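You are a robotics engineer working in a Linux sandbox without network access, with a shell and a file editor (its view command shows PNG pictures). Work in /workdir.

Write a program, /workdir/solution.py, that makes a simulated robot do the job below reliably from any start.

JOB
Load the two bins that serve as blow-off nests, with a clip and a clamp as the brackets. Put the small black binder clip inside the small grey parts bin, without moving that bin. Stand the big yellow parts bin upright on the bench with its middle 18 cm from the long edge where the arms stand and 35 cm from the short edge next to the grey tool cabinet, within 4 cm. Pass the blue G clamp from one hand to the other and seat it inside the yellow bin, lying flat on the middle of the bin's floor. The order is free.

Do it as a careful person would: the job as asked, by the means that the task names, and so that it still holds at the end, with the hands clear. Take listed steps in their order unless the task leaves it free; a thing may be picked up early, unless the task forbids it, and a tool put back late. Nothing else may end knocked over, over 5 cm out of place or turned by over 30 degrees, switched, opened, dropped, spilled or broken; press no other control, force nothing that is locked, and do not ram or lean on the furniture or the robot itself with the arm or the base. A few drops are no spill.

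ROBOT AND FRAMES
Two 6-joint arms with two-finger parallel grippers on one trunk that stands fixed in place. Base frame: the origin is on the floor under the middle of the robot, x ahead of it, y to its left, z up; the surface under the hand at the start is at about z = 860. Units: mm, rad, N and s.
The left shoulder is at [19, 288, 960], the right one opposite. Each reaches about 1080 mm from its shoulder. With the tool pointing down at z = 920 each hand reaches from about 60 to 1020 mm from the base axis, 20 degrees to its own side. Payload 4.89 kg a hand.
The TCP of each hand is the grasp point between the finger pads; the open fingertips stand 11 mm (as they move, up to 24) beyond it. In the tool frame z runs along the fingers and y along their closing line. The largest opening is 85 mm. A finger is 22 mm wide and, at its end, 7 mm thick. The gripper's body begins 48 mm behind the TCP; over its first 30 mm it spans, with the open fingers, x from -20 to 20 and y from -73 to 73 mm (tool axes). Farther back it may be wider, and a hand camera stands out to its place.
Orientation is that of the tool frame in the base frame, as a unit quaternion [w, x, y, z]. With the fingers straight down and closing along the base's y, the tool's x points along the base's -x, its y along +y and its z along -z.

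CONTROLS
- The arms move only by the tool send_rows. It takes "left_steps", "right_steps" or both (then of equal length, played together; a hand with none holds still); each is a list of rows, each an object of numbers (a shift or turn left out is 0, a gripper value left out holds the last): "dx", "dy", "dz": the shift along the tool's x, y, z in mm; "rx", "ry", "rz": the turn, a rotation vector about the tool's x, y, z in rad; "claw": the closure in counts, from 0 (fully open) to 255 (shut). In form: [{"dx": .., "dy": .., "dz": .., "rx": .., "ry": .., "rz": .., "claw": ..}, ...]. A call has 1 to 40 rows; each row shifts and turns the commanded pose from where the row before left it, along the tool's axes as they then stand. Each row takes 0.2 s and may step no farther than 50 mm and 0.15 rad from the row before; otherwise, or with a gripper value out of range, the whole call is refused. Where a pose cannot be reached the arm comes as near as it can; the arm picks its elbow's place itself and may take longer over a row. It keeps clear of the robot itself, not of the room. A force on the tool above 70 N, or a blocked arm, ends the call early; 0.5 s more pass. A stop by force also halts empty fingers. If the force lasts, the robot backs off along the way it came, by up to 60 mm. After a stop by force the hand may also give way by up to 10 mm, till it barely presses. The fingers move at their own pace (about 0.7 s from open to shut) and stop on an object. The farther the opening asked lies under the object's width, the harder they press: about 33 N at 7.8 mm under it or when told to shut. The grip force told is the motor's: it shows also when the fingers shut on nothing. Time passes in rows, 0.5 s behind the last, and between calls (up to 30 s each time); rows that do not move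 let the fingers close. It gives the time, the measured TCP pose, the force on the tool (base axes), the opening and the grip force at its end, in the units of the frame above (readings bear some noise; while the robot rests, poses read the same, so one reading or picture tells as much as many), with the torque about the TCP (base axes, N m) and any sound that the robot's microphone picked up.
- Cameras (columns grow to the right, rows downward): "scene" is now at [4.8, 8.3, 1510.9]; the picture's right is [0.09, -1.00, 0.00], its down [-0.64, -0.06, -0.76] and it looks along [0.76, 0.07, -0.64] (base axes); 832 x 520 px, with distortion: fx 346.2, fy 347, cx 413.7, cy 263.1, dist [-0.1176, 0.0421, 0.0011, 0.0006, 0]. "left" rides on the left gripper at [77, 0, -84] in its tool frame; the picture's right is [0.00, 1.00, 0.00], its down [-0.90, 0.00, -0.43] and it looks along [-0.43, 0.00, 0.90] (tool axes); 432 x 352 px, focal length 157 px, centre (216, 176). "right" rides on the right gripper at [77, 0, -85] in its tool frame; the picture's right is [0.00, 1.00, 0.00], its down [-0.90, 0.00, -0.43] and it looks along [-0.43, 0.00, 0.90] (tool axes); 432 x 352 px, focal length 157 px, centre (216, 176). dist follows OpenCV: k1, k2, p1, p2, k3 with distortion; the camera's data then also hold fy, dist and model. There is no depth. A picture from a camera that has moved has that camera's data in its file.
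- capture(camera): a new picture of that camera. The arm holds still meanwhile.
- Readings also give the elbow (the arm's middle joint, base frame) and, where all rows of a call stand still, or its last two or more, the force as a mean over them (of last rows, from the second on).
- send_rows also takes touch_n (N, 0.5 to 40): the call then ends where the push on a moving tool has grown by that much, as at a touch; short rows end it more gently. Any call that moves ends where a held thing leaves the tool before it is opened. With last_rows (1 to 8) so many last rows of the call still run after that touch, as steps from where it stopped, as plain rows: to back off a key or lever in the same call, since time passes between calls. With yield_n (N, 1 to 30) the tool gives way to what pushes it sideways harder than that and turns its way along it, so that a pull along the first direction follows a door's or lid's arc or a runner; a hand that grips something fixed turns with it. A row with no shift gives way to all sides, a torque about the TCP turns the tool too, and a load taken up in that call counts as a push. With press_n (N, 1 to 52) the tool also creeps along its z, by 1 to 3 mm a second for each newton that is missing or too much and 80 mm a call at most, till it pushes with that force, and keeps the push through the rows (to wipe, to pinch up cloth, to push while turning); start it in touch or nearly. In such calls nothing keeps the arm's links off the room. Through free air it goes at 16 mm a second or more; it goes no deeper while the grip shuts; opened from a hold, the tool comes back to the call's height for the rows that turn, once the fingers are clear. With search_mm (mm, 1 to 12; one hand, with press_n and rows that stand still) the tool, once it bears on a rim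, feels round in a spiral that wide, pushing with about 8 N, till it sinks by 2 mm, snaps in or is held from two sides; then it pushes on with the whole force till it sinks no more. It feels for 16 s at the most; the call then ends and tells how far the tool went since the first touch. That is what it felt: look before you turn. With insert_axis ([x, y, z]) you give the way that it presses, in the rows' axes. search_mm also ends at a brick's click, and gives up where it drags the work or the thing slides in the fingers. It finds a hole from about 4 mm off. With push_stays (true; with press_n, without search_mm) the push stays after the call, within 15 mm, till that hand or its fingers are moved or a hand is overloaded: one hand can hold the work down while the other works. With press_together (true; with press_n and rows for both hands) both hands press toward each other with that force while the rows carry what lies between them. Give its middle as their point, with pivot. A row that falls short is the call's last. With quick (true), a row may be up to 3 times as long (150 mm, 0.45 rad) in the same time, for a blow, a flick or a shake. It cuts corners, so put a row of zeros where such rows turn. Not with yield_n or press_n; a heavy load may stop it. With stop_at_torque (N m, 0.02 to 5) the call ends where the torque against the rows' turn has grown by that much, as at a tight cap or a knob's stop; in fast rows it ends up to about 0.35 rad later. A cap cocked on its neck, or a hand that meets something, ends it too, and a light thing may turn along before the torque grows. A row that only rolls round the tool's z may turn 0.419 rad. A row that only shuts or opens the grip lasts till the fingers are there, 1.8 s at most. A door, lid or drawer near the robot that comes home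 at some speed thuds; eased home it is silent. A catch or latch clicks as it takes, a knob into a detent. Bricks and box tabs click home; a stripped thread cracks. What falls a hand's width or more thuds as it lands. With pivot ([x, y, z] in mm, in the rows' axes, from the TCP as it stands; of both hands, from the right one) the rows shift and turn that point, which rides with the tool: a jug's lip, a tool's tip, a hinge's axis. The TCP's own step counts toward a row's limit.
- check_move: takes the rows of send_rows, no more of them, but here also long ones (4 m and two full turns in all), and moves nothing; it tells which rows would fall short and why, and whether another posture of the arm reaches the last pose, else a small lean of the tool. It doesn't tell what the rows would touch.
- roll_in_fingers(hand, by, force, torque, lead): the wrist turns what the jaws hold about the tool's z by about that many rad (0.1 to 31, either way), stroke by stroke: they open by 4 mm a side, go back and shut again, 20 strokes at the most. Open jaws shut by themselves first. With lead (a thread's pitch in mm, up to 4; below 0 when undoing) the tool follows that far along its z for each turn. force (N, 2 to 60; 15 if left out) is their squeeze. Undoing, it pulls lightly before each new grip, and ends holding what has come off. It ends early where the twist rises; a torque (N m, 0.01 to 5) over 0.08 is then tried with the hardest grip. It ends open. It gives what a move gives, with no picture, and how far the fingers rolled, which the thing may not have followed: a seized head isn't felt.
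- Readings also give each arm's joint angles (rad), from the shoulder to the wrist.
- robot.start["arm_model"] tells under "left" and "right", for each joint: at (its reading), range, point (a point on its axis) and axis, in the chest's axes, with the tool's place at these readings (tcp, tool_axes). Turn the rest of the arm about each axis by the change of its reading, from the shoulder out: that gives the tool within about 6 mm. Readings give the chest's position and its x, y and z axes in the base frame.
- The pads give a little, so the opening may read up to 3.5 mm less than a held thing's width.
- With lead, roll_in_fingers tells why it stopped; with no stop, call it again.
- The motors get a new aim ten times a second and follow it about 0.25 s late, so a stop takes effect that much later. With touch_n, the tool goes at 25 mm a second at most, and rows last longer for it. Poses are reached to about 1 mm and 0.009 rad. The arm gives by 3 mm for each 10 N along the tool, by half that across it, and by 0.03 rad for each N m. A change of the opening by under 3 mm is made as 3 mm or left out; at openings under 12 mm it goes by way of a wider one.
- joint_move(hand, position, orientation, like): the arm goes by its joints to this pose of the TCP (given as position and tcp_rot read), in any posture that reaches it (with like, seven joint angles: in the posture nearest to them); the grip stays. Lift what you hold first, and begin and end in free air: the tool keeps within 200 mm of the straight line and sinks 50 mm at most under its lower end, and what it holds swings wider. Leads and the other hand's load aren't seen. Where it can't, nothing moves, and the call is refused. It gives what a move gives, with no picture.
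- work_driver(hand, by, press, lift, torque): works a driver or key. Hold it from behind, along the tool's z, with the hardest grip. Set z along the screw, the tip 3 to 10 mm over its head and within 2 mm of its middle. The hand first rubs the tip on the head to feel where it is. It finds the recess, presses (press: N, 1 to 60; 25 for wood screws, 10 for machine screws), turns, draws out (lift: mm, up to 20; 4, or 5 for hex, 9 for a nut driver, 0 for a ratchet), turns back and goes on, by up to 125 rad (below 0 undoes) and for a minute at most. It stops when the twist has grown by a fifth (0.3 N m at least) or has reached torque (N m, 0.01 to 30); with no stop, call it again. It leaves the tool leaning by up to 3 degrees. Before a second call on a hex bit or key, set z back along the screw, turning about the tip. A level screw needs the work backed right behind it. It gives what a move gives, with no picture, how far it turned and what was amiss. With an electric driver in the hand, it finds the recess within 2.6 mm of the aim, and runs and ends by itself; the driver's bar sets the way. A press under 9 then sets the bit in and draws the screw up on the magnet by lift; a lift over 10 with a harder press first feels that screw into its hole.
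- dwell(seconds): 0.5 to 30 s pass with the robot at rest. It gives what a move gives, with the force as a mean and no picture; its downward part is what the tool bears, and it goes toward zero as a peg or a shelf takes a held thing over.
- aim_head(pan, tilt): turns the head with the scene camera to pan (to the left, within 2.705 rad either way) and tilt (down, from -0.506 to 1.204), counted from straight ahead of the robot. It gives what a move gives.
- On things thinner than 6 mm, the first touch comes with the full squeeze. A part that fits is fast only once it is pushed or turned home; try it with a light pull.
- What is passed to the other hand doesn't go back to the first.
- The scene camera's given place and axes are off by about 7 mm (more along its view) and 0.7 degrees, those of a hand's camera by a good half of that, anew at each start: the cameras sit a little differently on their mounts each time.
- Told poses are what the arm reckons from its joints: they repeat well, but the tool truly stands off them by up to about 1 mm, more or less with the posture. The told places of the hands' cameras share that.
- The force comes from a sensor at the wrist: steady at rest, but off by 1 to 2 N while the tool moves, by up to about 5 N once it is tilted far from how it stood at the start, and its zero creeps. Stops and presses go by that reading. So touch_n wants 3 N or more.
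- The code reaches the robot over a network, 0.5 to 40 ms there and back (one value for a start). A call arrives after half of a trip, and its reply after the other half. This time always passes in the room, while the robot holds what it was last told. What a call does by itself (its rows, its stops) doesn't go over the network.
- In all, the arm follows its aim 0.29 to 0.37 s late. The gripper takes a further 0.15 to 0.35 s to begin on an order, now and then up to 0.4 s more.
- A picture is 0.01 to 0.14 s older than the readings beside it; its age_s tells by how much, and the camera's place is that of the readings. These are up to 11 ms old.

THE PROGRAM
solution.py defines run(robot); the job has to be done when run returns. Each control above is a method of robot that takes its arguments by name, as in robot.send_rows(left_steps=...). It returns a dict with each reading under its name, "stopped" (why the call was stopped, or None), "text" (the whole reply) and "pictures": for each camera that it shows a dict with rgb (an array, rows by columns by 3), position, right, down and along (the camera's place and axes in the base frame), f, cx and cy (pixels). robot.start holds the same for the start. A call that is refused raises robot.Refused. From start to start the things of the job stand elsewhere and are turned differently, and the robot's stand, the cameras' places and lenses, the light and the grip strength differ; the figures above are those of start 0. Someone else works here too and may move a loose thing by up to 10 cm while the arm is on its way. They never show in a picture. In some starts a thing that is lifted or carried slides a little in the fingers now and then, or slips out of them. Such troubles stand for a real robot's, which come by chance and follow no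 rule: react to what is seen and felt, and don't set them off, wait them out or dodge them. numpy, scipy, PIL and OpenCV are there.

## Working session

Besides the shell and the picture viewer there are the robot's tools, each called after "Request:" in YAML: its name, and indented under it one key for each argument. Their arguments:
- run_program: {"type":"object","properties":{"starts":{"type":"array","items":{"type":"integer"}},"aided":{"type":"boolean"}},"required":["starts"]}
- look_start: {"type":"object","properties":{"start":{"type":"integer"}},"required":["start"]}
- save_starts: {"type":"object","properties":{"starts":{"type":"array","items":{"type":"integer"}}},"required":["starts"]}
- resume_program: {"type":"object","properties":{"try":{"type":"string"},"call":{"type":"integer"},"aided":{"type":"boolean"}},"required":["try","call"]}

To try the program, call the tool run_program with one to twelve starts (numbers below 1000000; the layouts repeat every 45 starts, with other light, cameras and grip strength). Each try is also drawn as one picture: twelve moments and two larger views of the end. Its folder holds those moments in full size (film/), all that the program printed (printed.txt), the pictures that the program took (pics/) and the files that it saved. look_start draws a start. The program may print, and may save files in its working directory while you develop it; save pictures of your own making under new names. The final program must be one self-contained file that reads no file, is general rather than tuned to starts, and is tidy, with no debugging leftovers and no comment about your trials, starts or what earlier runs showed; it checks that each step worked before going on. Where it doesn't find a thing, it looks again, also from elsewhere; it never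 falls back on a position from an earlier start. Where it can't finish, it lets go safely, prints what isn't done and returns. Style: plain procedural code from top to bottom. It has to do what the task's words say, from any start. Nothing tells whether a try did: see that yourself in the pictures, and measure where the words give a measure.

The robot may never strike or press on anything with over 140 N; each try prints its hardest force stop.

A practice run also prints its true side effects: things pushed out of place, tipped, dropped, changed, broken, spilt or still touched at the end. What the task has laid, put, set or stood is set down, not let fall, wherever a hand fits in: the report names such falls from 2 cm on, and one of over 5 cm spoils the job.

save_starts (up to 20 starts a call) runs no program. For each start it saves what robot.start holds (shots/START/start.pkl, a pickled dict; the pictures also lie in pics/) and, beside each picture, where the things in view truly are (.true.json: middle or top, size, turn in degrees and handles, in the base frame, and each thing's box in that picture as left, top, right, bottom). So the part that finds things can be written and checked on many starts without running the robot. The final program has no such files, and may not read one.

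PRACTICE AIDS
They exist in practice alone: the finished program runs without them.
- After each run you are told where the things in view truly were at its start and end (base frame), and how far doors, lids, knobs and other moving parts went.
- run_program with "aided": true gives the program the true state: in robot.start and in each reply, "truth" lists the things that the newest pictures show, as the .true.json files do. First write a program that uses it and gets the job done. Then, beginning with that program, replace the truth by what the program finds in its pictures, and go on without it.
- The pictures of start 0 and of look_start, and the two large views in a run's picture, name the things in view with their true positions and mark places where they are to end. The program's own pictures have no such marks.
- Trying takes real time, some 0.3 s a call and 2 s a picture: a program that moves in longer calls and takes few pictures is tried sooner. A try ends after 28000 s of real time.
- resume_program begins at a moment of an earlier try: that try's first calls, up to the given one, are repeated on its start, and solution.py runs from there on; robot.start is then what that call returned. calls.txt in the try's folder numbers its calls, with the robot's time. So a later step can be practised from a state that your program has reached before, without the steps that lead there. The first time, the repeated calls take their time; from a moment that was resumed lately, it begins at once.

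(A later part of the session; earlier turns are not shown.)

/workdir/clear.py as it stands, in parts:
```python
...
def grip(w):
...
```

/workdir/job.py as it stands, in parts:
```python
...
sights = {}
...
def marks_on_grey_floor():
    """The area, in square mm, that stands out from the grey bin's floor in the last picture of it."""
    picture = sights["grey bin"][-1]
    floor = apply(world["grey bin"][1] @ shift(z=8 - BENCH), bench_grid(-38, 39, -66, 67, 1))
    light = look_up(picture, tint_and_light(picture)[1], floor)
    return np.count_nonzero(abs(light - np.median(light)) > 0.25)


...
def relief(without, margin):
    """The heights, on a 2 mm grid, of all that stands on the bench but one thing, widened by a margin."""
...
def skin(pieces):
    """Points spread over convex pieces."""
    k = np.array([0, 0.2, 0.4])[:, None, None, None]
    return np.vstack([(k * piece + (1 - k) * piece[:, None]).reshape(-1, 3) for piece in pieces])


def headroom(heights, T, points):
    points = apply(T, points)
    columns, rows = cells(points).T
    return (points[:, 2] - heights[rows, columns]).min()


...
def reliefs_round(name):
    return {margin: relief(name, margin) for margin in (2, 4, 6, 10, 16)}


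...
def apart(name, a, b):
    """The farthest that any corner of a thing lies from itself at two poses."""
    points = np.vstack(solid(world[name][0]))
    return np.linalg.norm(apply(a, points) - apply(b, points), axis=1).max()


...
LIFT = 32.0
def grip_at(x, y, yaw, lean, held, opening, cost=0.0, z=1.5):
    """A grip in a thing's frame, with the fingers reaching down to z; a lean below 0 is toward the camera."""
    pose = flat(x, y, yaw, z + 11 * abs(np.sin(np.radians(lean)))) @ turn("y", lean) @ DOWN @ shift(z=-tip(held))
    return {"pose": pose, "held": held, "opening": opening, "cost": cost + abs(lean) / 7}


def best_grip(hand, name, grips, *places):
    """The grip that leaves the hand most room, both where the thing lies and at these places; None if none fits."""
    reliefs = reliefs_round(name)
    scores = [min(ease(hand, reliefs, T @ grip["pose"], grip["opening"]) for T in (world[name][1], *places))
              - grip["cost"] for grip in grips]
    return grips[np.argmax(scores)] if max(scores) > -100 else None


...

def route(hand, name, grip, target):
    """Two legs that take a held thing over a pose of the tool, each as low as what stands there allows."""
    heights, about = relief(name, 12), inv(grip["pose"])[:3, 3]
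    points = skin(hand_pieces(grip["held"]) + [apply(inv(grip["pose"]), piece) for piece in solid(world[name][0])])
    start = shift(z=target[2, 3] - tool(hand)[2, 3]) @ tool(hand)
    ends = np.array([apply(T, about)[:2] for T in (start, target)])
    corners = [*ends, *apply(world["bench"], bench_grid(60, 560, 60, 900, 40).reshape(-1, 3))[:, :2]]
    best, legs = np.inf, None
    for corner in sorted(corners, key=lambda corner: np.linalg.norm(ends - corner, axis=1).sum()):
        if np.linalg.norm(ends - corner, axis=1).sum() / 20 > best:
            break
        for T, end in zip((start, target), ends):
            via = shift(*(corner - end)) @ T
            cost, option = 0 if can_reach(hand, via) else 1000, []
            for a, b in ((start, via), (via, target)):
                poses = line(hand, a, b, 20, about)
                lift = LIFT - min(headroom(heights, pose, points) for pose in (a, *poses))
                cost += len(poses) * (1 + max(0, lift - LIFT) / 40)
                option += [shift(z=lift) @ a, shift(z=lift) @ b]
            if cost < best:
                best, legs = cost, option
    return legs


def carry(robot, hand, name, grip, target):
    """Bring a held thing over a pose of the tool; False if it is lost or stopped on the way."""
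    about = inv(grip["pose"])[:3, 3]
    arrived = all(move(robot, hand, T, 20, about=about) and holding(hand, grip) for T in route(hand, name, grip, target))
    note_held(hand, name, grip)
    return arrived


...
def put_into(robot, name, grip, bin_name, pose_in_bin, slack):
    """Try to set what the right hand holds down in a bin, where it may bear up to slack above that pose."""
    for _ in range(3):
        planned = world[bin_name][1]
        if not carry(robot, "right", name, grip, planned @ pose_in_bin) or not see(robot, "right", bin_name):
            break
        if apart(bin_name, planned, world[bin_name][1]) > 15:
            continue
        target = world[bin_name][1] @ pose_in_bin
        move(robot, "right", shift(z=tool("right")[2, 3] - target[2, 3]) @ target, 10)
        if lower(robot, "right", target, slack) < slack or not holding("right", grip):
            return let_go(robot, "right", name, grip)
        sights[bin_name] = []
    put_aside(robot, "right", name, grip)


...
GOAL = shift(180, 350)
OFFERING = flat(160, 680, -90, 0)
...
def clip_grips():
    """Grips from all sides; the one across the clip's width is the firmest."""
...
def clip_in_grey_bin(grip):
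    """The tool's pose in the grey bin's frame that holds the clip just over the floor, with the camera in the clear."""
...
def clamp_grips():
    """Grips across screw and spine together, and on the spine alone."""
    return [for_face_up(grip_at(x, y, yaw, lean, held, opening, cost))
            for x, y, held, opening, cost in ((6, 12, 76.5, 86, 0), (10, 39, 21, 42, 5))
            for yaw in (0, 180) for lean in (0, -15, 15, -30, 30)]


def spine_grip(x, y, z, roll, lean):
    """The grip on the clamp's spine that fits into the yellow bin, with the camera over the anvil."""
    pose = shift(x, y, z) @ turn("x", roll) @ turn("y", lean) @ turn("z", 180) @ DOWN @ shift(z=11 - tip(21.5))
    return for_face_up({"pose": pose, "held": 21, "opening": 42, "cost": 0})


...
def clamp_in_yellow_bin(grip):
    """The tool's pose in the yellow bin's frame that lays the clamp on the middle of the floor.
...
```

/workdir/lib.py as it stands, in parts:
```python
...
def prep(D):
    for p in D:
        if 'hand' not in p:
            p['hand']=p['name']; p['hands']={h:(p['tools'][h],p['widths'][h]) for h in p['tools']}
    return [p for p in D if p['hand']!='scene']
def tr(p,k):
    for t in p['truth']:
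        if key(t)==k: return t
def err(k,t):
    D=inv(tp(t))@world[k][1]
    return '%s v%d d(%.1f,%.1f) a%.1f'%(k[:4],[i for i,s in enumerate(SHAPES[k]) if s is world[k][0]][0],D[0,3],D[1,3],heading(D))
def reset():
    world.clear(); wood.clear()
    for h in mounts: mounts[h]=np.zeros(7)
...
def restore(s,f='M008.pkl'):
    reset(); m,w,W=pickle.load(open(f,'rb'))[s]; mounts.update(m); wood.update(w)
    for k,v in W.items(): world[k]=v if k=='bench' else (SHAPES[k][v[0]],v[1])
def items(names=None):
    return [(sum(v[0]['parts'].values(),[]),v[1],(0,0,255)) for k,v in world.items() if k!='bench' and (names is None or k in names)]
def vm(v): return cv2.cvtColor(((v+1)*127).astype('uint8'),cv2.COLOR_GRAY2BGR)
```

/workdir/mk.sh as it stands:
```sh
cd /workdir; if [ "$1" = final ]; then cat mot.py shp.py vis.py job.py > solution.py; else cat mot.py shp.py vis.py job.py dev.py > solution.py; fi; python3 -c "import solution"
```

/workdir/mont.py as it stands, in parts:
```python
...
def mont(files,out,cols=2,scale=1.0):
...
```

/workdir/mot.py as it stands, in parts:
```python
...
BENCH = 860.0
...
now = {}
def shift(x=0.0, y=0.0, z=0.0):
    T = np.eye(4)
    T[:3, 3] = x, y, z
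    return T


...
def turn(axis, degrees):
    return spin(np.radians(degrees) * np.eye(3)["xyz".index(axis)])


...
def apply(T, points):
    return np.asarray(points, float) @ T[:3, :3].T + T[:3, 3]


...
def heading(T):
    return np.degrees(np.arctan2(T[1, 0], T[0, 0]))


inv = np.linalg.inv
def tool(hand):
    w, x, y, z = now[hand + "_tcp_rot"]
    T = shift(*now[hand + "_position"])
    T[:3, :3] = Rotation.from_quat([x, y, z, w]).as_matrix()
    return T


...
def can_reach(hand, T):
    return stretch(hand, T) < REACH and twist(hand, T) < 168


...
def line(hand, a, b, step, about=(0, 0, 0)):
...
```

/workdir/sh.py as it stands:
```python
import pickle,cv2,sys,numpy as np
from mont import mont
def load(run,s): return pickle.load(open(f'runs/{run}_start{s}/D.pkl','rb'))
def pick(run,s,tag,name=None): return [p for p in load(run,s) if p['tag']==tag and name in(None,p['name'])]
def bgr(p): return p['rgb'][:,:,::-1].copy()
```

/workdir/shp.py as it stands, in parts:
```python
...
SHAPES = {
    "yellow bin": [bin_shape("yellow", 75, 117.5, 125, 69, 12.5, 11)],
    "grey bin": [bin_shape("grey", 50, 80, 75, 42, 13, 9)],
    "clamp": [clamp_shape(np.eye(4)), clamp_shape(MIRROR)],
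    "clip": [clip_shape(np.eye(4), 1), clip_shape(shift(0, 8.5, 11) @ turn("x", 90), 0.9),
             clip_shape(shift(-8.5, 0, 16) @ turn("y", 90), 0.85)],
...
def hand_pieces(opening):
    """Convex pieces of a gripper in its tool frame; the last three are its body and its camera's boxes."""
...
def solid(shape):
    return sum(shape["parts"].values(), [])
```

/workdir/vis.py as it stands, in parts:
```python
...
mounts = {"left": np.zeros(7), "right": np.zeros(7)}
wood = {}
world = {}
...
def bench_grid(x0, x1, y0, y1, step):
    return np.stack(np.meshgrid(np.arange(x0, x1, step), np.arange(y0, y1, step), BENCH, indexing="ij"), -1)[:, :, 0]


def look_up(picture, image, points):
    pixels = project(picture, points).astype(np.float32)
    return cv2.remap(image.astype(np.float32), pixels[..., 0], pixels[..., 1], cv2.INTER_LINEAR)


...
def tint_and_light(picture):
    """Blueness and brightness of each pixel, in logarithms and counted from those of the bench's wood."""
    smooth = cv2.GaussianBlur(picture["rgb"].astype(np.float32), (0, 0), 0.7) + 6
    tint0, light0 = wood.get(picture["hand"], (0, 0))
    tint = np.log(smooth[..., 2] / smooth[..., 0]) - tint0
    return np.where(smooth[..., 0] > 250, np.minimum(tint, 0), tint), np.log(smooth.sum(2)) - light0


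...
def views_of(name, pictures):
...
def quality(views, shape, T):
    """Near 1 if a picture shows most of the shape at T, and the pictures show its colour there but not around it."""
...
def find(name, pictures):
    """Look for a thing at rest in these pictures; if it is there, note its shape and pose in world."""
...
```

```bash
cd /workdir && sed -i "1s/.*/exec(open('mot.py').read()+open('shp.py').read()+open('vis.py').read()+open('job.py').read())/" lib.py && cat > t7.py <<'E'
from lib import *
def P(T): return '(%.0f,%.0f,%.0f|%.0f)' % (*T[:3, 3], heading(T))
def settool(h,T):
    x,y,z,w=Rotation.from_matrix(T[:3,:3]).as_quat(); now[h+'_tcp_rot']=[w,x,y,z]; now[h+'_position']=T[:3,3]
for s in (0,2,3,5,7,8):
    restore(s); D=prep(load('008',s)); print('--',s)
    t0=time.time(); g=best_grip('right','clip',clip_grips()); t1=time.time()
    pose=clip_in_grey_bin(g); settool('right',world['clip'][1]@g['pose'])
    r=route('right','clip',g,world['grey bin'][1]@pose)
    print('clip',P(g['pose']),g['held'],g['opening'],g['cost'],P(pose),[P(T) for T in r],round(t1-t0,1),round(time.time()-t1,1))
    for p in D:
        if p['tag']=='clip in':
            find('grey bin',[p]); sights['grey bin']=[p]; print('marks',marks_on_grey_floor())
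    world.pop('clip')
    pl=world['bench']@OFFERING; g=best_grip('left','clamp',clamp_grips(),pl); settool('left',world['clamp'][1]@g['pose']); t1=time.time()
    print('clamp',P(g['pose']),g['held'],g['cost'],[P(T) for T in route('left','clamp',g,pl@g['pose'])],round(time.time()-t1,1)); world['clamp']=world['clamp'][0],pl
    pl=world['bench']@GOAL; g=best_grip('right','yellow bin',[grip_at(x, 0, yaw, 0, 3, 40, z=99) for x in (73.5, -73.5) for yaw in (90, -90)],pl); settool('right',world['yellow bin'][1]@g['pose']); t1=time.time()
    print('bin',P(g['pose']),[P(T) for T in route('right','yellow bin',g,pl@g['pose'])],round(time.time()-t1,1)); world['yellow bin']=world['yellow bin'][0],pl
    g=spine_grip(28,39,10.7,12,12); settool('right',shift(z=60)@world['clamp'][1]@g['pose']); t1=time.time()
    print('seat',[P(T) for T in route('right','clamp',g,pl@clamp_in_yellow_bin(g))],round(time.time()-t1,1))
    for p in D:
        if p['tag']=='over bin':
            world['clamp']=world['clamp'][0],p['tools']['right']@inv(g['pose'])
            print(find('yellow bin',[p]),err('yellow bin',tr(p,'yellow bin')),quality(views_of('yellow bin',[p]),*world['yellow bin']))
E
python3 t7.py
```

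```text
-- 0
clip (0,6,27|90) 32.00000000000001 42.00000000000001 5.142857142857142 (-0,-4,38|90) ['(380,16,921|168)', '(670,28,921|91)', '(670,28,1000|91)', '(829,-273,1000|91)'] 0.3 6.2
marks 575
clamp (6,12,16|180) 76.5 0.0 ['(487,401,907|145)', '(487,401,907|145)', '(487,401,907|145)', '(502,323,907|90)'] 1.2
bin (-74,0,123|-90) ['(539,-156,1015|101)', '(539,-156,1015|101)', '(539,-156,1015|101)', '(437,-1,1015|-90)'] 3.2
seat ['(526,298,967|-87)', '(546,198,967|-87)', '(546,198,1051|-87)', '(536,-32,1051|-86)'] 18.6
True yell v0 d(1.0,-1.0) a180.0 0.8914321
-- 2
clip (0,6,27|-90) 32.00000000000001 54.00000000000001 3.5064935064935066 (-0,-9,40|-90) ['(449,165,937|-156)', '(637,156,937|-121)', '(637,156,1002|-121)', '(727,-212,1002|-121)'] 0.2 5.9
marks 785
clamp (6,12,16|-0) 76.5 0.0 ['(472,420,907|134)', '(472,420,907|134)', '(472,420,907|134)', '(550,371,907|-90)'] 7.2
bin (-74,0,123|-90) ['(402,-45,1015|-85)', '(402,-39,1015|-90)', '(402,-39,1015|-90)', '(484,47,1015|-90)'] 0.1
seat ['(574,346,967|-87)', '(594,246,967|-87)', '(594,246,1051|-87)', '(584,16,1051|-86)'] 21.8
True yell v0 d(0.6,-1.4) a-0.4 0.9056577
-- 3
clip (0,0,25|-90) 32.00000000000001 54.00000000000001 1.3636363636363635 (-0,-10,34|-90) ['(327,129,917|-156)', '(699,-91,917|72)', '(699,-91,996|72)', '(741,-223,996|72)'] 0.3 5.5
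marks 1059
clamp (6,12,16|180) 76.5 0.0 ['(369,429,907|-85)', '(369,429,907|-85)', '(369,429,907|-85)', '(451,323,907|90)'] 12.6
bin (-74,0,123|-90) ['(296,-196,1015|-102)', '(385,-11,1015|-90)', '(385,-11,1015|-90)', '(385,-1,1015|-90)'] 0.4
seat ['(475,298,967|-87)', '(495,198,967|-87)', '(495,198,1051|-87)', '(485,-32,1051|-86)'] 20.0
True yell v0 d(-0.8,-0.5) a-0.1 0.9060386
-- 5
clip (0,0,25|90) 32.00000000000001 54.00000000000001 1.3636363636363635 (-0,-4,34|-90) ['(569,-9,917|135)', '(718,-131,917|71)', '(718,-131,995|71)', '(674,-251,995|71)'] 0.2 2.8
marks 823
clamp (6,12,16|180) 76.5 0.0 ['(524,283,907|160)', '(524,283,907|160)', '(524,283,907|160)', '(550,323,907|90)'] 2.4
bin (-74,0,123|-90) ['(536,-259,1015|70)', '(547,-196,1015|70)', '(547,-196,1015|70)', '(484,-1,1015|-90)'] 5.7
seat ['(574,298,967|-87)', '(594,198,967|-87)', '(594,198,1051|-87)', '(584,-32,1051|-86)'] 20.0
True yell v0 d(-0.8,-1.2) a-0.1 0.89960456
-- 7
clip (0,0,25|90) 32.00000000000001 54.00000000000001 1.3636363636363635 (0,2,34|-90) ['(472,173,939|-66)', '(878,-80,939|92)', '(878,-80,973|92)', '(879,-219,973|92)'] 0.2 6.9
marks 1354
clamp (6,12,16|180) 76.5 0.0 ['(496,475,907|-137)', '(496,475,907|-137)', '(496,475,907|-137)', '(550,374,907|90)'] 6.3
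bin (74,0,123|-90) ['(596,-83,1015|-55)', '(632,40,1015|-90)', '(632,40,1015|-90)', '(632,50,1015|-90)'] 0.6
seat ['(574,349,967|-87)', '(594,249,967|-87)', '(594,249,1051|-87)', '(584,19,1051|-86)'] 20.8
True yell v0 d(1.9,0.3) a179.9 0.906494
-- 8
clip (0,0,25|90) 32.00000000000001 54.00000000000001 1.3636363636363635 (0,-10,34|90) ['(511,62,917|95)', '(790,-182,917|-178)', '(790,-182,996|-178)', '(918,-231,996|-178)'] 0.2 4.4
marks 433
clamp (6,12,16|180) 76.5 0.0 ['(493,392,907|-152)', '(493,392,907|-152)', '(493,392,907|-152)', '(502,272,907|90)'] 5.0
bin (74,0,123|90) ['(423,-125,1015|-136)', '(423,-125,1015|-136)', '(423,-125,1015|-136)', '(583,-52,1015|90)'] 2.2
seat ['(526,247,967|-87)', '(546,147,967|-87)', '(546,147,1051|-87)', '(536,-83,1051|-86)'] 20.0
True yell v0 d(2.4,-1.7) a-0.2 0.906337
```

```bash
cd /workdir && python3 - <<'E'
s=open('job.py').read()
old=s[s.index('def route('):s.index('def carry(')]
new='''def route(hand, name, grip, target):
    """Two legs that take a held thing over a pose of the tool, each as low as what stands there allows."""
    heights, about = relief(name, 10), inv(grip["pose"])[:3, 3]
    points = skin(hand_pieces(grip["held"]) + [apply(inv(grip["pose"]), piece) for piece in solid(world[name][0])])
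    points = points[np.unique(points // 6, axis=0, return_index=True)[1]]
    start = shift(z=target[2, 3] - tool(hand)[2, 3]) @ tool(hand)
    ends = np.array([apply(T, about)[:2] for T in (start, target)])
    corners = [*ends, *apply(world["bench"], bench_grid(60, 560, 60, 900, 50).reshape(-1, 3))[:, :2]]
    routes = []
    for corner in sorted(corners, key=lambda corner: np.linalg.norm(ends - corner, axis=1).sum())[:70]:
        for via in (shift(*(corner - ends[0])) @ start, shift(*(corner - ends[1])) @ target):
            cost, stops = 0 if can_reach(hand, via) else 1000, []
            for a, b in ((start, via), (via, target)):
                poses = line(hand, a, b, 20, about)
                lift = LIFT - min(headroom(heights, T, points) for T in (a, *poses))
                cost += len(poses) * (1 + max(0, lift - LIFT) / 40)
                stops += [shift(z=lift) @ a, shift(z=lift) @ b]
            routes.append((cost, stops))
    return min(routes, key=lambda entry: entry[0])[1]


'''
s=s.replace(old,new)
s=s.replace("for margin in (2, 4, 6, 10, 16)}","for margin in range(2, 13, 2)}")
s=s.replace('''        if apart(bin_name, planned, world[bin_name][1]) > 15:
            continue
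        target = world[bin_name][1] @ pose_in_bin
''','''        shape, T = world[bin_name]
        world[bin_name] = shape, min(T, T @ turn("z", 180), key=lambda T: apart(bin_name, planned, T))
        if apart(bin_name, planned, world[bin_name][1]) > 15:
            continue
        target = world[bin_name][1] @ pose_in_bin
''')
open('job.py','w').write(s)
E
python3 t7.py | grep -E "seat|clip" ; sh mk.sh
```

```text
clip (0,0,25|90) 32.00000000000001 54.00000000000001 1.3636363636363635 (-0,-4,34|90) ['(386,15,917|168)', '(640,59,917|91)', '(640,59,995|91)', '(829,-273,995|91)'] 0.3 0.6
seat ['(526,298,921|-87)', '(526,278,921|-87)', '(526,278,1050|-87)', '(536,-32,1050|-86)'] 0.5
clip (0,0,25|-90) 32.00000000000001 54.00000000000001 1.3636363636363635 (-0,-10,34|-90) ['(444,162,938|-156)', '(588,157,938|-121)', '(588,157,995|-121)', '(727,-212,995|-121)'] 0.3 0.5
seat ['(574,346,921|-87)', '(574,326,921|-87)', '(574,326,1050|-87)', '(584,16,1050|-86)'] 0.5
clip (0,0,25|-90) 32.00000000000001 54.00000000000001 1.3636363636363635 (-0,-10,34|-90) ['(327,129,917|-156)', '(639,-141,917|72)', '(639,-141,995|72)', '(741,-223,995|72)'] 0.3 0.7
seat ['(475,298,921|-87)', '(475,278,921|-87)', '(475,278,1050|-87)', '(485,-32,1050|-86)'] 0.5
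clip (0,0,25|90) 32.00000000000001 54.00000000000001 1.3636363636363635 (-0,-4,34|-90) ['(569,-9,917|135)', '(688,-141,917|71)', '(688,-141,995|71)', '(674,-251,995|71)'] 0.3 0.5
seat ['(574,298,921|-87)', '(574,278,921|-87)', '(574,278,1050|-87)', '(584,-32,1050|-86)'] 0.5
clip (0,0,25|90) 32.00000000000001 54.00000000000001 1.3636363636363635 (0,2,34|-90) ['(472,173,938|-66)', '(838,-90,938|92)', '(838,-90,995|92)', '(879,-219,995|92)'] 0.2 0.8
seat ['(574,349,921|-87)', '(574,329,921|-87)', '(574,329,1050|-87)', '(584,19,1050|-86)'] 0.5
clip (0,0,25|90) 32.00000000000001 54.00000000000001 1.3636363636363635 (0,-10,34|90) ['(511,62,917|95)', '(790,-192,917|-178)', '(790,-192,995|-178)', '(918,-231,995|-178)'] 0.2 0.6
seat ['(526,247,921|-87)', '(526,227,921|-87)', '(526,227,1050|-87)', '(536,-83,1050|-86)'] 0.5
```

Request:
run_program:
  starts: [0,8]
  aided: true

```text
start 0: the program ran to its end; ended at 547 s after 274 calls; force stops 0; side effects: parts bin tipped; spare screw tipped; spare screw tipped; g clamp tipped; parts bin was pushed out of place; parts bin was dropped, not set down; picture: runs/010_start0/film.png
truly, at the start (base frame, mm): binder clip middle [398.0, 11.0, 868.0], turned -105.0 degrees; parts bin middle [825.0, -263.0, 897.0], turned 0.0 degrees; parts bin middle [466.0, -171.0, 922.0], turned -169.0 degrees; workbench front strip top [460.0, 500.0, 860.0], turned -90.0 degrees; g clamp middle [476.0, 394.0, 873.0], turned -35.0 degrees; small hex key middle [642.0, 119.0, 861.0], turned -75.0 degrees; blue disc right wing middle [645.0, 148.0, 861.0], turned to -0.0 degrees (shut 0.0, open 50.0); blue scoring disc middle [651.0, 181.0, 861.0], turned -50.0 degrees; blue disc right tip middle [669.0, 140.0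, 861.0], turned to -0.0 degrees (shut 0.0, open 50.0); blue disc left wing middle [685.0, 181.0, 861.0], turned to -0.0 degrees (shut 0.0, open 50.0); blue disc left tip middle [689.0, 156.0, 861.0], turned to -0.0 degrees (shut 0.0, open 50.0)
truly, at the end (base frame, mm): parts bin middle [486.0, -206.0, 944.0], turned -169.0 degrees; parts bin middle [492.0, -175.0, 922.0], turned -23.0 degrees; workbench front strip top [460.0, 500.0, 860.0], turned -90.0 degrees; g clamp middle [482.0, -247.0, 989.0], turned -126.0 degrees; yellow scoring disc middle [657.0, -120.0, 861.0], turned 110.0 degrees; light test card middle [635.0, 830.0, 860.0], its own corners [[608.0, 873.0, 860.0], [614.0, 783.0, 860.0], [662.0, 787.0, 860.0], [656.0, 876.0, 860.0]], 100% lying open
truly, parts that move: blue disc right wing turns from 0 (shut) to 50 (open) degrees: -0 at the start, -0 to -0 on the way, -0 at the end; blue disc right tip turns from 0 (shut) to 50 (open) degrees: -0 at the start, -0 to -0 on the way, -0 at the end; blue disc left wing turns from 0 (shut) to 50 (open) degrees: -0 at the start, -0 to -0 on the way, -0 at the end; blue disc left tip turns from 0 (shut) to 50 (open) degrees: -0 at the start, -0 to -0 on the way, -0 at the end; yellow disc left wing turns from 0 (shut) to 50 (open) degrees: -0 at the start, -0 to -0 on the way, -0 at the end; hand wheel turns from 0 (shut) to 360 (open) degrees: -0 at the start, -0 to -0 on the way, -0 at the end; right anvil wheel turns from 0 (shut) to 360 (open) degrees: -0 at the start, -0 to -0 on the way, -0 at the end; yellow disc left tip turns from 0 (shut) to 50 (open) degrees: -0 at the start, -0 to -0 on the way, -0 at the end
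Not done: the clamp is not passed over and seated in the yellow bin

start 8: the program ran to its end; ended at 979 s after 452 calls; force stops 0; side effects: parts bin was pushed out of place; parts bin is still touched; picture: runs/010_start8/film.png
truly, at the start (base frame, mm): binder clip middle [509.0, 76.0, 868.0], turned 5.0 degrees; parts bin middle [903.0, -229.0, 897.0], turned 91.0 degrees; parts bin middle [474.0, -177.0, 922.0], turned 135.0 degrees; workbench front strip top [460.0, 450.0, 860.0], turned -90.0 degrees; g clamp middle [494.0, 379.0, 873.0], turned 28.0 degrees; yellow disc left wing middle [626.0, -159.0, 861.0], turned to -0.0 degrees (shut 0.0, open 50.0); yellow disc left tip middle [630.0, -134.0, 861.0], turned to -0.0 degrees (shut 0.0, open 50.0); yellow scoring disc middle [657.0, -170.0, 861.0], turned 110.0 degrees; yellow disc right tip middle [655.0, -125.0, 861.0], turned to -0.0 degrees (shut 0.0, open 50.0); yellow disc right wing middle [674.0, -141.0, 861.0], turned to -0.0 degrees (shut 0.0, open 50.0); small hex key middle [642.0, 69.0, 861.0], turned -75.0 degrees; blue disc right wing middle [645.0, 98.0, 861.0], turned to -0.0 degrees (shut 0.0, open 50.0); blue scoring disc middle [651.0, 131.0, 861.0], turned -50.0 degrees; blue disc right tip middle [669.0, 90.0, 861.0], turned to -0.0 degrees (shut 0.0, open 50.0); blue disc left wing middle [685.0, 131.0, 861.0], turned to -0.0 degrees (shut 0.0, open 50.0); blue disc left tip middle [689.0, 106.0, 861.0], turned to -0.0 degrees (shut 0.0, open 50.0)
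truly, at the end (base frame, mm): binder clip middle [455.0, -327.0, 1189.0], turned -180.0 degrees; parts bin middle [447.0, -330.0, 1198.0], turned 90.0 degrees; parts bin middle [516.0, -70.0, 923.0], turned 11.0 degrees; workbench front strip top [460.0, 450.0, 860.0], turned -90.0 degrees; g clamp middle [513.0, -70.0, 877.0], turned -79.0 degrees; spare set screw middle [423.0, -336.0, 1166.0], turned 170.0 degrees; light test card middle [635.0, 780.0, 860.0], its own corners [[608.0, 823.0, 860.0], [614.0, 733.0, 860.0], [662.0, 737.0, 860.0], [656.0, 826.0, 860.0]], 100% lying open
truly, parts that move: yellow disc left wing turns from 0 (shut) to 50 (open) degrees: -0 at the start, -0 to -0 on the way, -0 at the end; yellow disc left tip turns from 0 (shut) to 50 (open) degrees: -0 at the start, -0 to -0 on the way, -0 at the end; yellow disc right tip turns from 0 (shut) to 50 (open) degrees: -0 at the start, -0 to -0 on the way, -0 at the end; yellow disc right wing turns from 0 (shut) to 50 (open) degrees: -0 at the start, -0 to -0 on the way, -0 at the end; blue disc right wing turns from 0 (shut) to 50 (open) degrees: -0 at the start, -0 to -0 on the way, -0 at the end; blue disc right tip turns from 0 (shut) to 50 (open) degrees: -0 at the start, -0 to -0 on the way, -0 at the end; blue disc left wing turns from 0 (shut) to 50 (open) degrees: -0 at the start, -0 to -0 on the way, -0 at the end; blue disc left tip turns from 0 (shut) to 50 (open) degrees: -0 at the start, -0 to -0 on the way, -0 at the end
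Not done: the clip is not in the grey bin
Not done: the yellow bin does not stand at its place
Not done: the clamp is not passed over and seated in the yellow bin
```

```bash
cd /workdir; head -45 runs/010_start0/log.txt | cut -c1-220; echo; head -60 runs/010_start8/log.txt | cut -c1-220
```

```text
   32 look_round ==  
   32 find yellow bin True pics[5, 6, 7] v0 (466,-169,860|-169) q0.90 err(-0.3,-1.7,-0.4) tilt0 
   32 find grey bin True pics[5, 6, 7] v0 (830,-268,860|1) q0.94 err(4.6,-5.5,0.7) tilt0 
   32 find clamp True pics[5, 6, 7] v0 (475,394,860|-35) q0.88 err(-0.5,-0.3,-0.2) tilt0 [7s]
   32 find clip True pics[5, 6, 7] v1 (385,16,860|76) q0.96 err(-1.2,0.1,-179.1) tilt0 
   52 find grey bin True pics[8] v0 (825,-264,860|0) q0.96 err(0.5,-0.5,0.1) tilt0 
   52 marks_on_grey_floor 428 
   56 find clip True pics[9] v1 (385,16,860|-102) q0.97 err(-1.2,-0.5,2.8) tilt0 
   56 best_grip right clip (0,0,25|-90) lean[-0. -0.] held32 open42 
   60 find clip True pics[9, 10] v1 (383,16,860|-102) q0.96 err(-0.8,-2.0,3.0) tilt0 
   66 find clip True pics[11] v0 (443,12,860|-112) q0.98 err(-0.8,0.5,-0.3) tilt0 
   66 pick right clip False w42.3 
   72 find grey bin True pics[8, 12] v0 (825,-263,860|-0) q0.96 err(0.1,-0.3,-0.2) tilt0 
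   72 marks_on_grey_floor 523 
   75 find clip True pics[11, 13] v0 (444,11,860|-112) q0.94 err(-0.8,0.9,0.1) tilt0 
   75 best_grip right clip (-0,-6,27|-90) lean[ -0. -15.] held32 open54 
   81 find clip True pics[11, 13, 14] v0 (443,12,860|-112) q0.95 err(-0.7,0.6,-0.3) tilt0 
   87 find clip True pics[13, 14, 15] v0 (443,12,860|-113) q0.98 err(-0.7,-0.1,-0.6) tilt0 
   95 pick right clip True w31.9 
   95 route (438,14,924|158) (690,58,924|90) (690,58,1003|90) (825,-261,1003|90) 
  108 carry clip True w31.9 
  108 find grey bin True pics[8, 12, 16] v0 (825,-264,860|0) q0.96 err(0.3,-0.5,0.1) tilt0 
  116 move right to (825,-262,901|90) off [ 0.3 -0.4  7.7] 0deg w31.9 F[-0.4, -0.2, 1.0] stopped in row 10 (right hand): the force on the tool changed by as much as was asked; the 
  116 lower right left 7.7 w31.9 F[-0.4, -0.2, 1.0] 
  131 find grey bin False pics[17] 
  134 find grey bin False pics[18] 
  138 find grey bin True pics[19] v0 (942,-308,860|-60) q0.66 err(138.4,45.6,-90.3) tilt0 
  142 find grey bin False pics[20] 
  142 put_clip == False [9s]
  149 find clamp True pics[21] v0 (475,395,860|-35) q0.92 err(-0.7,0.2,-0.0) tilt0 
  149 best_grip left clamp (6,12,16|180) lean[-0. -0.] held76 open86 
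  154 find clamp True pics[21, 22] v0 (476,394,860|-35) q0.96 err(-0.2,-0.1,0.3) tilt0 
  160 find clamp True pics[21, 22, 23] v0 (476,394,860|-35) q0.96 err(0.1,-0.3,0.1) tilt0 
  169 pick left clamp True w76.8 
  169 route (488,401,907|145) (488,401,907|145) (488,401,907|145) (502,323,907|90) 
  175 carry clamp True w76.8 
  180 lower left left 0.5 w76.8 F[0.5, 0.3, -3.6] 
  192 find clamp True pics[24] v0 (491,329,860|-88) q0.94 err(-1.8,0.1,-0.1) tilt0 
  192 lay_clamp_ready == True [5s]
  197 find yellow bin False pics[25] 
  199 find yellow bin False pics[25, 26] 
  202 find yellow bin False pics[27] 
  204 find yellow bin True pics[27, 28] v0 (466,-169,860|-170) q0.89 err(0.0,-1.8,-0.5) tilt0 
  207 find yellow bin False pics[29] 
  207 stand_bin == False 

   33 look_round ==  
   33 find yellow bin True pics[5, 6, 7] v0 (474,-177,860|134) q0.93 err(-0.3,0.4,-0.7) tilt0 
   33 find grey bin True pics[5, 6, 7] v0 (909,-232,860|91) q0.44 err(-2.6,-6.3,0.3) tilt0 
   33 find clamp True pics[5, 6, 7] v0 (494,379,860|28) q0.89 err(-0.5,-0.1,0.1) tilt0 [8s]
   33 find clip True pics[5, 6, 7] v0 (511,62,860|7) q0.85 err(0.5,-0.4,2.0) tilt0 
   53 find grey bin True pics[8] v0 (904,-229,860|92) q0.96 err(-0.5,-0.7,0.6) tilt0 
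   53 marks_on_grey_floor 572 
   59 find clip True pics[9] v0 (511,63,860|7) q0.95 err(0.9,0.3,1.8) tilt0 
   59 best_grip right clip (0,0,25|90) lean[-0. -0.] held32 open54 
   66 find clip True pics[9, 10] v0 (511,62,860|7) q0.94 err(0.5,-0.3,1.9) tilt0 
   71 find clip True pics[9, 10, 11] v0 (511,62,860|6) q0.96 err(0.6,-0.2,1.4) tilt0 
   80 pick right clip True w32.0 
   80 route (511,62,917|97) (790,-192,917|-178) (790,-192,995|-178) (914,-229,995|-178) 
   91 carry clip True w32.0 
   91 find grey bin True pics[8, 12] v0 (900,-230,860|-89) q0.97 err(-0.8,3.3,-179.7) tilt0 
   99 move right to (910,-230,894|-179) off [-0.3  0.7 16. ] 0deg w32.0 F[-0.3, 0.2, 1.2] stopped in row 6 (right hand): the force on the tool changed by as much as was asked; the  
   99 lower right left 16.0 w32.0 F[-0.3, 0.2, 1.2] 
   99 route (910,-229,959|-179) (910,-229,959|-179) (910,-229,959|-179) (910,-230,959|-179) 
  103 carry clip True w32.0 
  103 find grey bin True pics[13] v0 (902,-230,860|91) q0.99 err(-1.1,0.7,0.2) tilt0 
  109 move right to (913,-230,894|-179) off [-0.3  0.2 16.2] 0deg w32.0 F[0.5, 0.5, 1.6] stopped in row 6 (right hand): the force on the tool changed by as much as was asked; the  
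  109 lower right left 16.2 w32.0 F[0.5, 0.5, 1.6] 
  109 route (912,-230,959|-179) (912,-230,959|-179) (912,-230,959|-179) (913,-230,959|-179) 
  114 carry clip True w32.0 
  114 find grey bin True pics[14] v0 (902,-231,860|91) q0.99 err(-0.5,0.6,0.1) tilt0 
  120 move right to (913,-230,894|-179) off [-0.2  0.3 16.3] 0deg w32.0 F[-0.1, 0.3, 0.6] stopped in row 6 (right hand): the force on the tool changed by as much as was asked; the  
  120 lower right left 16.3 w32.0 F[-0.1, 0.3, 0.6] 
  120 route (912,-230,995|-179) (840,-92,995|-179) (840,-92,917|-179) (520,78,917|-179) 
  132 move right to (520,78,917|-179) off [-1.2 -1.5  2.3] 0deg w32.0 F[0.4, 0.1, -0.4]  
  132 carry clip True w32.0 
  136 move right to (519,76,885|-179) off [ 0.2 -0.1  4.6] 0deg w32.0 F[-0.3, -0.2, 8.1]  
  136 lower right left 4.6 w32.0 F[-0.3, -0.2, 8.1] 
  141 move right to (519,76,940|-179) off [-1.   0.1 -4.2] 0deg w42.8 F[-0.7, 0.4, -0.1]  
  144 put_aside == None 
  150 find grey bin True pics[15] v0 (904,-230,860|91) q0.96 err(-0.5,-1.0,0.4) tilt0 
  150 marks_on_grey_floor 468 
  156 find clip True pics[16] v0 (518,77,860|92) q0.92 err(0.3,0.3,1.1) tilt0 
  156 best_grip right clip (0,0,25|90) lean[-0. -0.] held32 open54 
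  160 find clip True pics[16, 17] v0 (518,76,860|91) q0.97 err(-0.0,0.2,0.5) tilt0 
  165 find clip True pics[16, 17, 18] v0 (518,76,860|92) q0.97 err(0.0,0.8,1.2) tilt0 
  172 pick right clip True w32.0 
  172 route (518,77,917|-178) (790,-142,917|-179) (790,-142,995|-179) (914,-230,995|-179) 
  177 move right to (790,-142,917|-179) off [-113.4   91.4    0.2] 1deg w11.6 F[-0.3, 0.6, -0.1] stopped in row 12 (right hand): the held thing left the tool; the commanded pose is now th 
  177 carry clip False w11.6 
  184 put_aside == None 
  190 find grey bin True pics[15, 19] v0 (904,-231,860|91) q0.95 err(-0.6,-1.2,0.3) tilt0 
  190 marks_on_grey_floor 553 
  196 find clip True pics[20] v0 (616,-13,860|91) q0.94 err(-0.7,0.9,0.9) tilt0 
  196 best_grip right clip (0,0,25|-90) lean[-0. -0.] held32 open54 
  203 find clip True pics[20, 21] v0 (616,-13,860|91) q0.94 err(-0.9,0.2,0.7) tilt0 
  208 find clip True pics[20, 21, 22] v0 (617,-13,860|90) q0.97 err(-1.0,-0.5,0.1) tilt0 
  215 pick right clip True w32.0 
  215 route (616,-14,917|0) (790,-142,917|-179) (790,-142,995|-179) (902,-231,995|-179) 
  229 carry clip True w32.0 
  229 find grey bin True pics[15, 19, 23] v0 (902,-231,860|91) q0.97 err(-0.9,0.6,-0.0) tilt0 
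  237 move right to (900,-231,894|-179) off [ 0.3  0.1 16. ] 0deg w32.0 F[-0.4, 0.7, 1.0] stopped in row 6 (right hand): the force on the tool changed by as much as was asked; the  
  237 lower right left 16.0 w32.0 F[-0.4, 0.7, 1.0] 
  237 route (900,-231,959|-179) (900,-231,959|-179) (900,-231,959|-179) (900,-231,959|-179) 
  242 carry clip True w32.0 
  242 find grey bin True pics[24] v0 (902,-231,860|91) q0.99 err(-0.2,0.9,0.2) tilt0 
```

View /workdir/runs/010_start8/film.png

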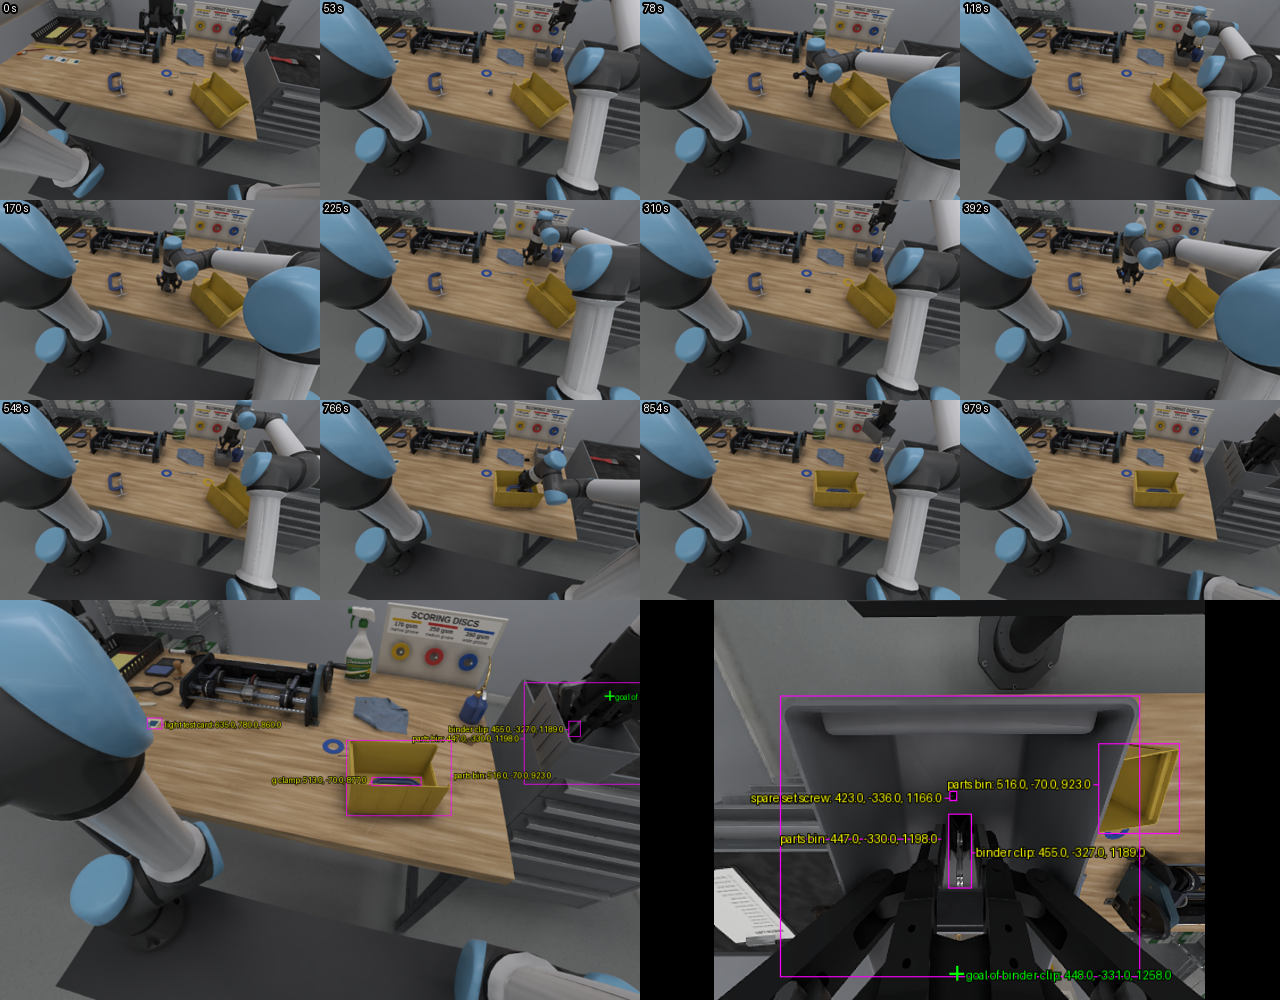

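```bash
cd /workdir && cat > rl.py <<'E'
from lib import *
def loadrun(run,s):
    D=pickle.load(open(f'runs/{run}_start{s}/D.pkl','rb')); reset(); sights.clear(); mounts.update(D['mounts']); wood.update(D['wood']); return D['pics'],D['world']
def setworld(W):
    world.clear()
    for k,v in W.items(): world[k]=v if k=='bench' else (SHAPES[k][v[0]],v[1])
E
cat > t8.py <<'E'
from rl import *
ims=[]
for s,ns in ((0,(8,12)),(8,(8,15,19))):
    P,W=loadrun('010',s)
    for n in ns:
        p=P[n]; setworld(P[n+1]['world'])
        floor = apply(world["grey bin"][1] @ shift(z=8 - BENCH), bench_grid(-50, 51, -80, 81, 1))
        im=look_up(p,bgr(p),floor).astype('uint8'); cv2.rectangle(im,(14,12),(146,88),(0,0,255),1); ims.append(im)
        l=look_up(p,tint_and_light(p)[1],floor); ims.append(vm(np.clip((l-np.median(l[12:88,14:146]))*2,-1,1)))
mont(ims,'v/a.png',4,2)
E
python3 t8.py; sed -n '60,200p' runs/010_start8/log.txt | grep -nE "clamp|yellow|lower|as_held|pass" | cut -c1-200 | head -60
```

```text
3:  247 lower right left 16.2 w32.0 F[0.2, 0.4, 0.4] 
8:  258 lower right left 16.3 w32.0 F[0.1, 0.0, 1.1] 
11:  274 lower right left -0.2 w32.0 F[0.0, 0.8, 0.6] 
31:  351 lower right left 16.1 w32.0 F[-0.7, 0.4, 1.3] 
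36:  361 lower right left 16.2 w32.0 F[-0.2, 0.5, 1.5] 
41:  371 lower right left 16.0 w32.0 F[-0.5, 0.4, 1.0] 
45:  387 lower right left 5.2 w32.0 F[0.0, 0.0, 0.1] 
58:  441 lower right left 16.1 w32.0 F[-0.6, 0.4, 1.2] 
63:  451 lower right left 16.2 w32.0 F[-0.3, 0.8, 0.9] 
68:  461 lower right left 16.1 w32.0 F[-1.0, 1.0, 0.8] 
72:  477 lower right left 3.2 w32.0 F[-2.0, -0.4, 7.0] 
86:  531 lower right left 16.3 w32.0 F[0.2, 0.4, 0.5] 
91:  542 lower right left 16.0 w32.0 F[-0.9, 0.6, 1.5] 
96:  552 lower right left 16.2 w32.0 F[0.1, -0.2, 1.2] 
112:  607 find clamp True pics[57] v0 (494,378,860|28) q0.94 err(-0.7,-0.3,0.4) tilt0 
113:  607 best_grip left clamp (6,12,16|180) lean[-0. -0.] held76 open86 
114:  611 find clamp True pics[57, 58] v0 (493,378,860|28) q0.96 err(-0.9,-0.3,0.2) tilt0 
115:  617 find clamp True pics[57, 58, 59] v0 (493,379,860|28) q0.97 err(-0.9,0.1,-0.1) tilt0 
116:  625 pick left clamp True w76.5 
118:  634 carry clamp True w75.5 
119:  638 lower left left 1.9 w75.5 F[-0.2, 0.6, -0.5] 
120:  650 find clamp True pics[60] v0 (489,276,860|-90) q0.93 err(-1.6,-0.8,-0.7) tilt0 
121:  650 lay_clamp_ready == True 
122:  656 find yellow bin True pics[61] v0 (491,-265,860|135) q0.94 err(-0.0,-1.3,-0.3) tilt0 
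123:  658 find yellow bin True pics[61, 62] v0 (491,-265,860|135) q0.94 err(-0.0,-1.3,-0.3) tilt0 
124:  658 best_grip right yellow bin (74,0,123|90) lean[-0. -0.] held3 open40 
125:  660 find yellow bin True pics[61, 62, 63] v0 (491,-265,860|135) q0.97 err(-0.0,-1.3,-0.3) tilt0 
126:  665 find yellow bin True pics[62, 63, 64] v0 (490,-265,860|135) q0.99 err(0.8,-0.8,-0.0) tilt0 
127:  672 pick right yellow bin True w3.1 
130:  681 carry yellow bin False w0.0 
132:  691 find yellow bin True pics[65] v0 (516,-70,860|11) q0.97 err(-0.6,0.0,0.4) tilt0 
134:  692 find yellow bin True pics[65, 66] v0 (516,-70,860|11) q0.97 err(-0.6,0.0,0.4) tilt0 
135:  698 find clamp True pics[60, 67] v0 (489,276,860|-89) q0.93 err(-1.7,-0.9,-0.4) tilt0 
136:  705 find clamp True pics[60, 67, 68] v0 (489,275,860|-89) q0.95 err(-1.3,-0.9,-0.4) tilt0 
137:  712 find clamp True pics[67, 68, 69] v0 (489,274,860|-89) q0.89 err(-0.4,-0.5,-0.0) tilt0 
138:  721 pick left clamp True w76.2 
139:  729 as_held left (-6,12,19|180) lean[-40.  -0.] held76 open86 -> (-3,12,18|177) lean[-41.  -3.] held76 open86 
140:  740 as_held right (31,36,23|3) lean[ 12. -12.] held21 open42 -> (28,36,23|3) lean[ 13. -15.] held21 open42 
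141:  746 pass_clamp == True [5s]
```

View /workdir/v/a.png

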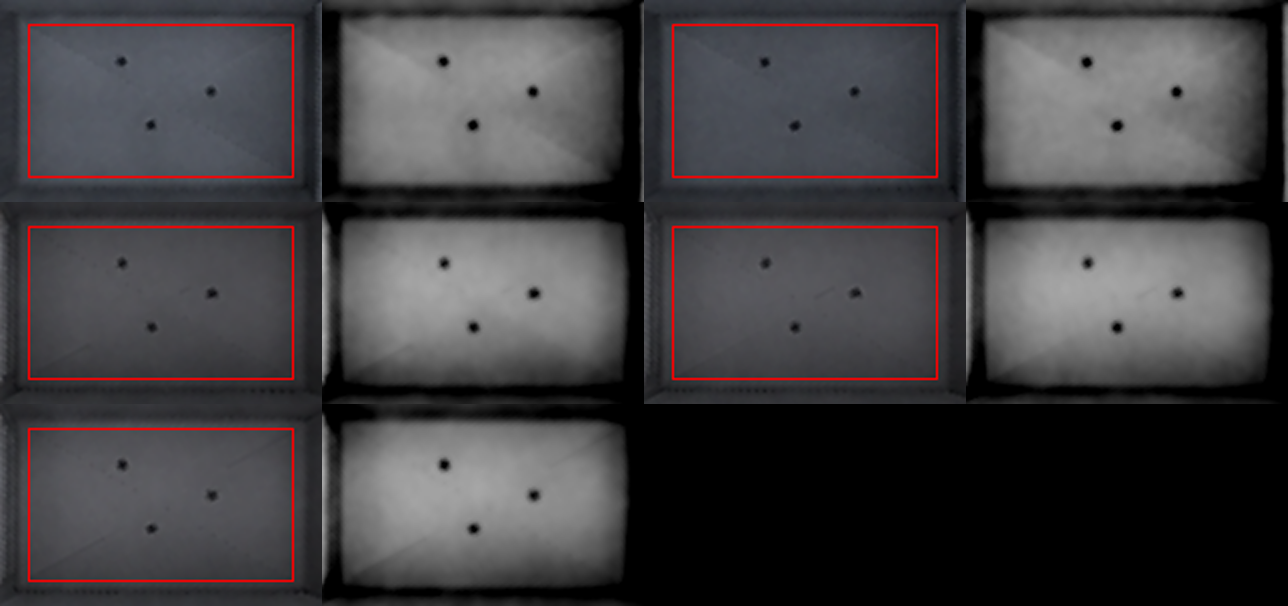

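```bash
cd /workdir && cat > t9.py <<'E'
from rl import *
P,W=loadrun('010',8)
for p in P[15:26]:
    t=tr(p,'yellow bin'); print(p['n'],np.round(p['hands']['right'][0][:3,3]),t and (t['centre'],t['yaw']))
E
python3 t9.py; sed -n '200,215p' runs/010_start8/log.txt | cut -c1-200; grep -n "" runs/010_start8/calls.txt | sed -n '88,112p' | cut -c1-200
```

```text
15 [ 871. -248. 1106.] ([474.0, -177.0, 922.0], 135.0)
16 [ 551.   96. 1105.] ([474.0, -177.0, 922.0], 135.0)
17 [ 518.   77. 1015.] ([474.0, -177.0, 922.0], 135.0)
18 [518.  77. 931.] ([474.0, -177.0, 922.0], 135.0)
19 [ 872. -249. 1106.] ([474.0, -177.0, 922.0], 135.0)
20 [ 709.  -32. 1105.] ([474.0, -177.0, 922.0], 135.0)
21 [ 616.  -12. 1014.] ([487.0, -252.0, 923.0], 135.0)
22 [616. -12. 930.] ([490.0, -266.0, 923.0], 135.0)
23 [ 902. -231.  996.] ([490.0, -266.0, 923.0], 135.0)
24 [ 900. -231.  959.] ([490.0, -266.0, 923.0], 135.0)
25 [ 901. -232.  959.] ([490.0, -266.0, 923.0], 135.0)
  746 pass_clamp == True [5s]
  746 route (525,245,923|-87) (478,188,923|-74) (478,188,1051|-74) (548,-92,1051|-74) 
  758 carry clamp True w20.7 
  758 find yellow bin True pics[65, 66, 74] v0 (517,-71,860|11) q0.93 err(0.1,-1.1,0.3) tilt0 
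  770 move right to (548,-93,885|-74) off [0.7 0.4 8.3] 0deg w20.7 F[0.9, 0.7, -2.4] stopped in row 16 (right hand): the force on the tool changed by as much as was asked; the 
  770 lower right left 8.3 w20.7 F[0.9, 0.7, -2.4] 
  782 find yellow bin True pics[66, 74, 75] v0 (517,-71,860|11) q0.95 err(0.8,-1.3,0.5) tilt0 
  784 find clamp True pics[76] v0 (514,-70,860|-79) q0.86 err(-0.2,0.7,0.2) tilt0 
  784 seat_clamp == True [11s]
  791 find grey bin True pics[51, 56, 77] v0 (904,-234,860|92) q0.96 err(0.3,-0.7,0.5) tilt0 
  791 marks_on_grey_floor 557 
  793 find clip True pics[54, 55, 78] v1 (862,-135,860|-84) q0.88 err(1.2,16.5,0.2) tilt97 
  793 best_grip right clip (-0,-0,25|-23) lean[-0. -0.] held28 open50 
  802 find clip True pics[55, 78, 79] v1 (862,-135,860|-84) q0.91 err(1.3,16.5,0.1) tilt97 
  808 find clip True pics[78, 79, 80] v1 (863,-135,860|-86) q0.86 err(1.3,16.9,-2.2) tilt97 
  815 pick right clip True w15.6 
88:88 201.5 s send_rows
89:89 203.3 s send_rows
90:90 203.3 s capture
91:91 208.4 s send_rows
92:92 208.4 s capture
93:93 213.6 s send_rows
94:94 215.4 s send_rows
95:95 217.6 s send_rows
96:96 225.0 s send_rows
97:97 226.8 s send_rows
98:98 229.4 s send_rows
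99:99 229.4 s capture
100:100 230.7 s send_rows
101:101 235.3 s send_rows
102:102 237.0 s send_rows
103:103 239.1 s send_rows
104:104 239.9 s send_rows
105:105 240.7 s send_rows
106:106 241.5 s send_rows
107:107 241.5 s capture
108:108 242.6 s send_rows
109:109 245.8 s send_rows
110:110 247.4 s send_rows
111:111 249.5 s send_rows
112:112 250.3 s send_rows
```

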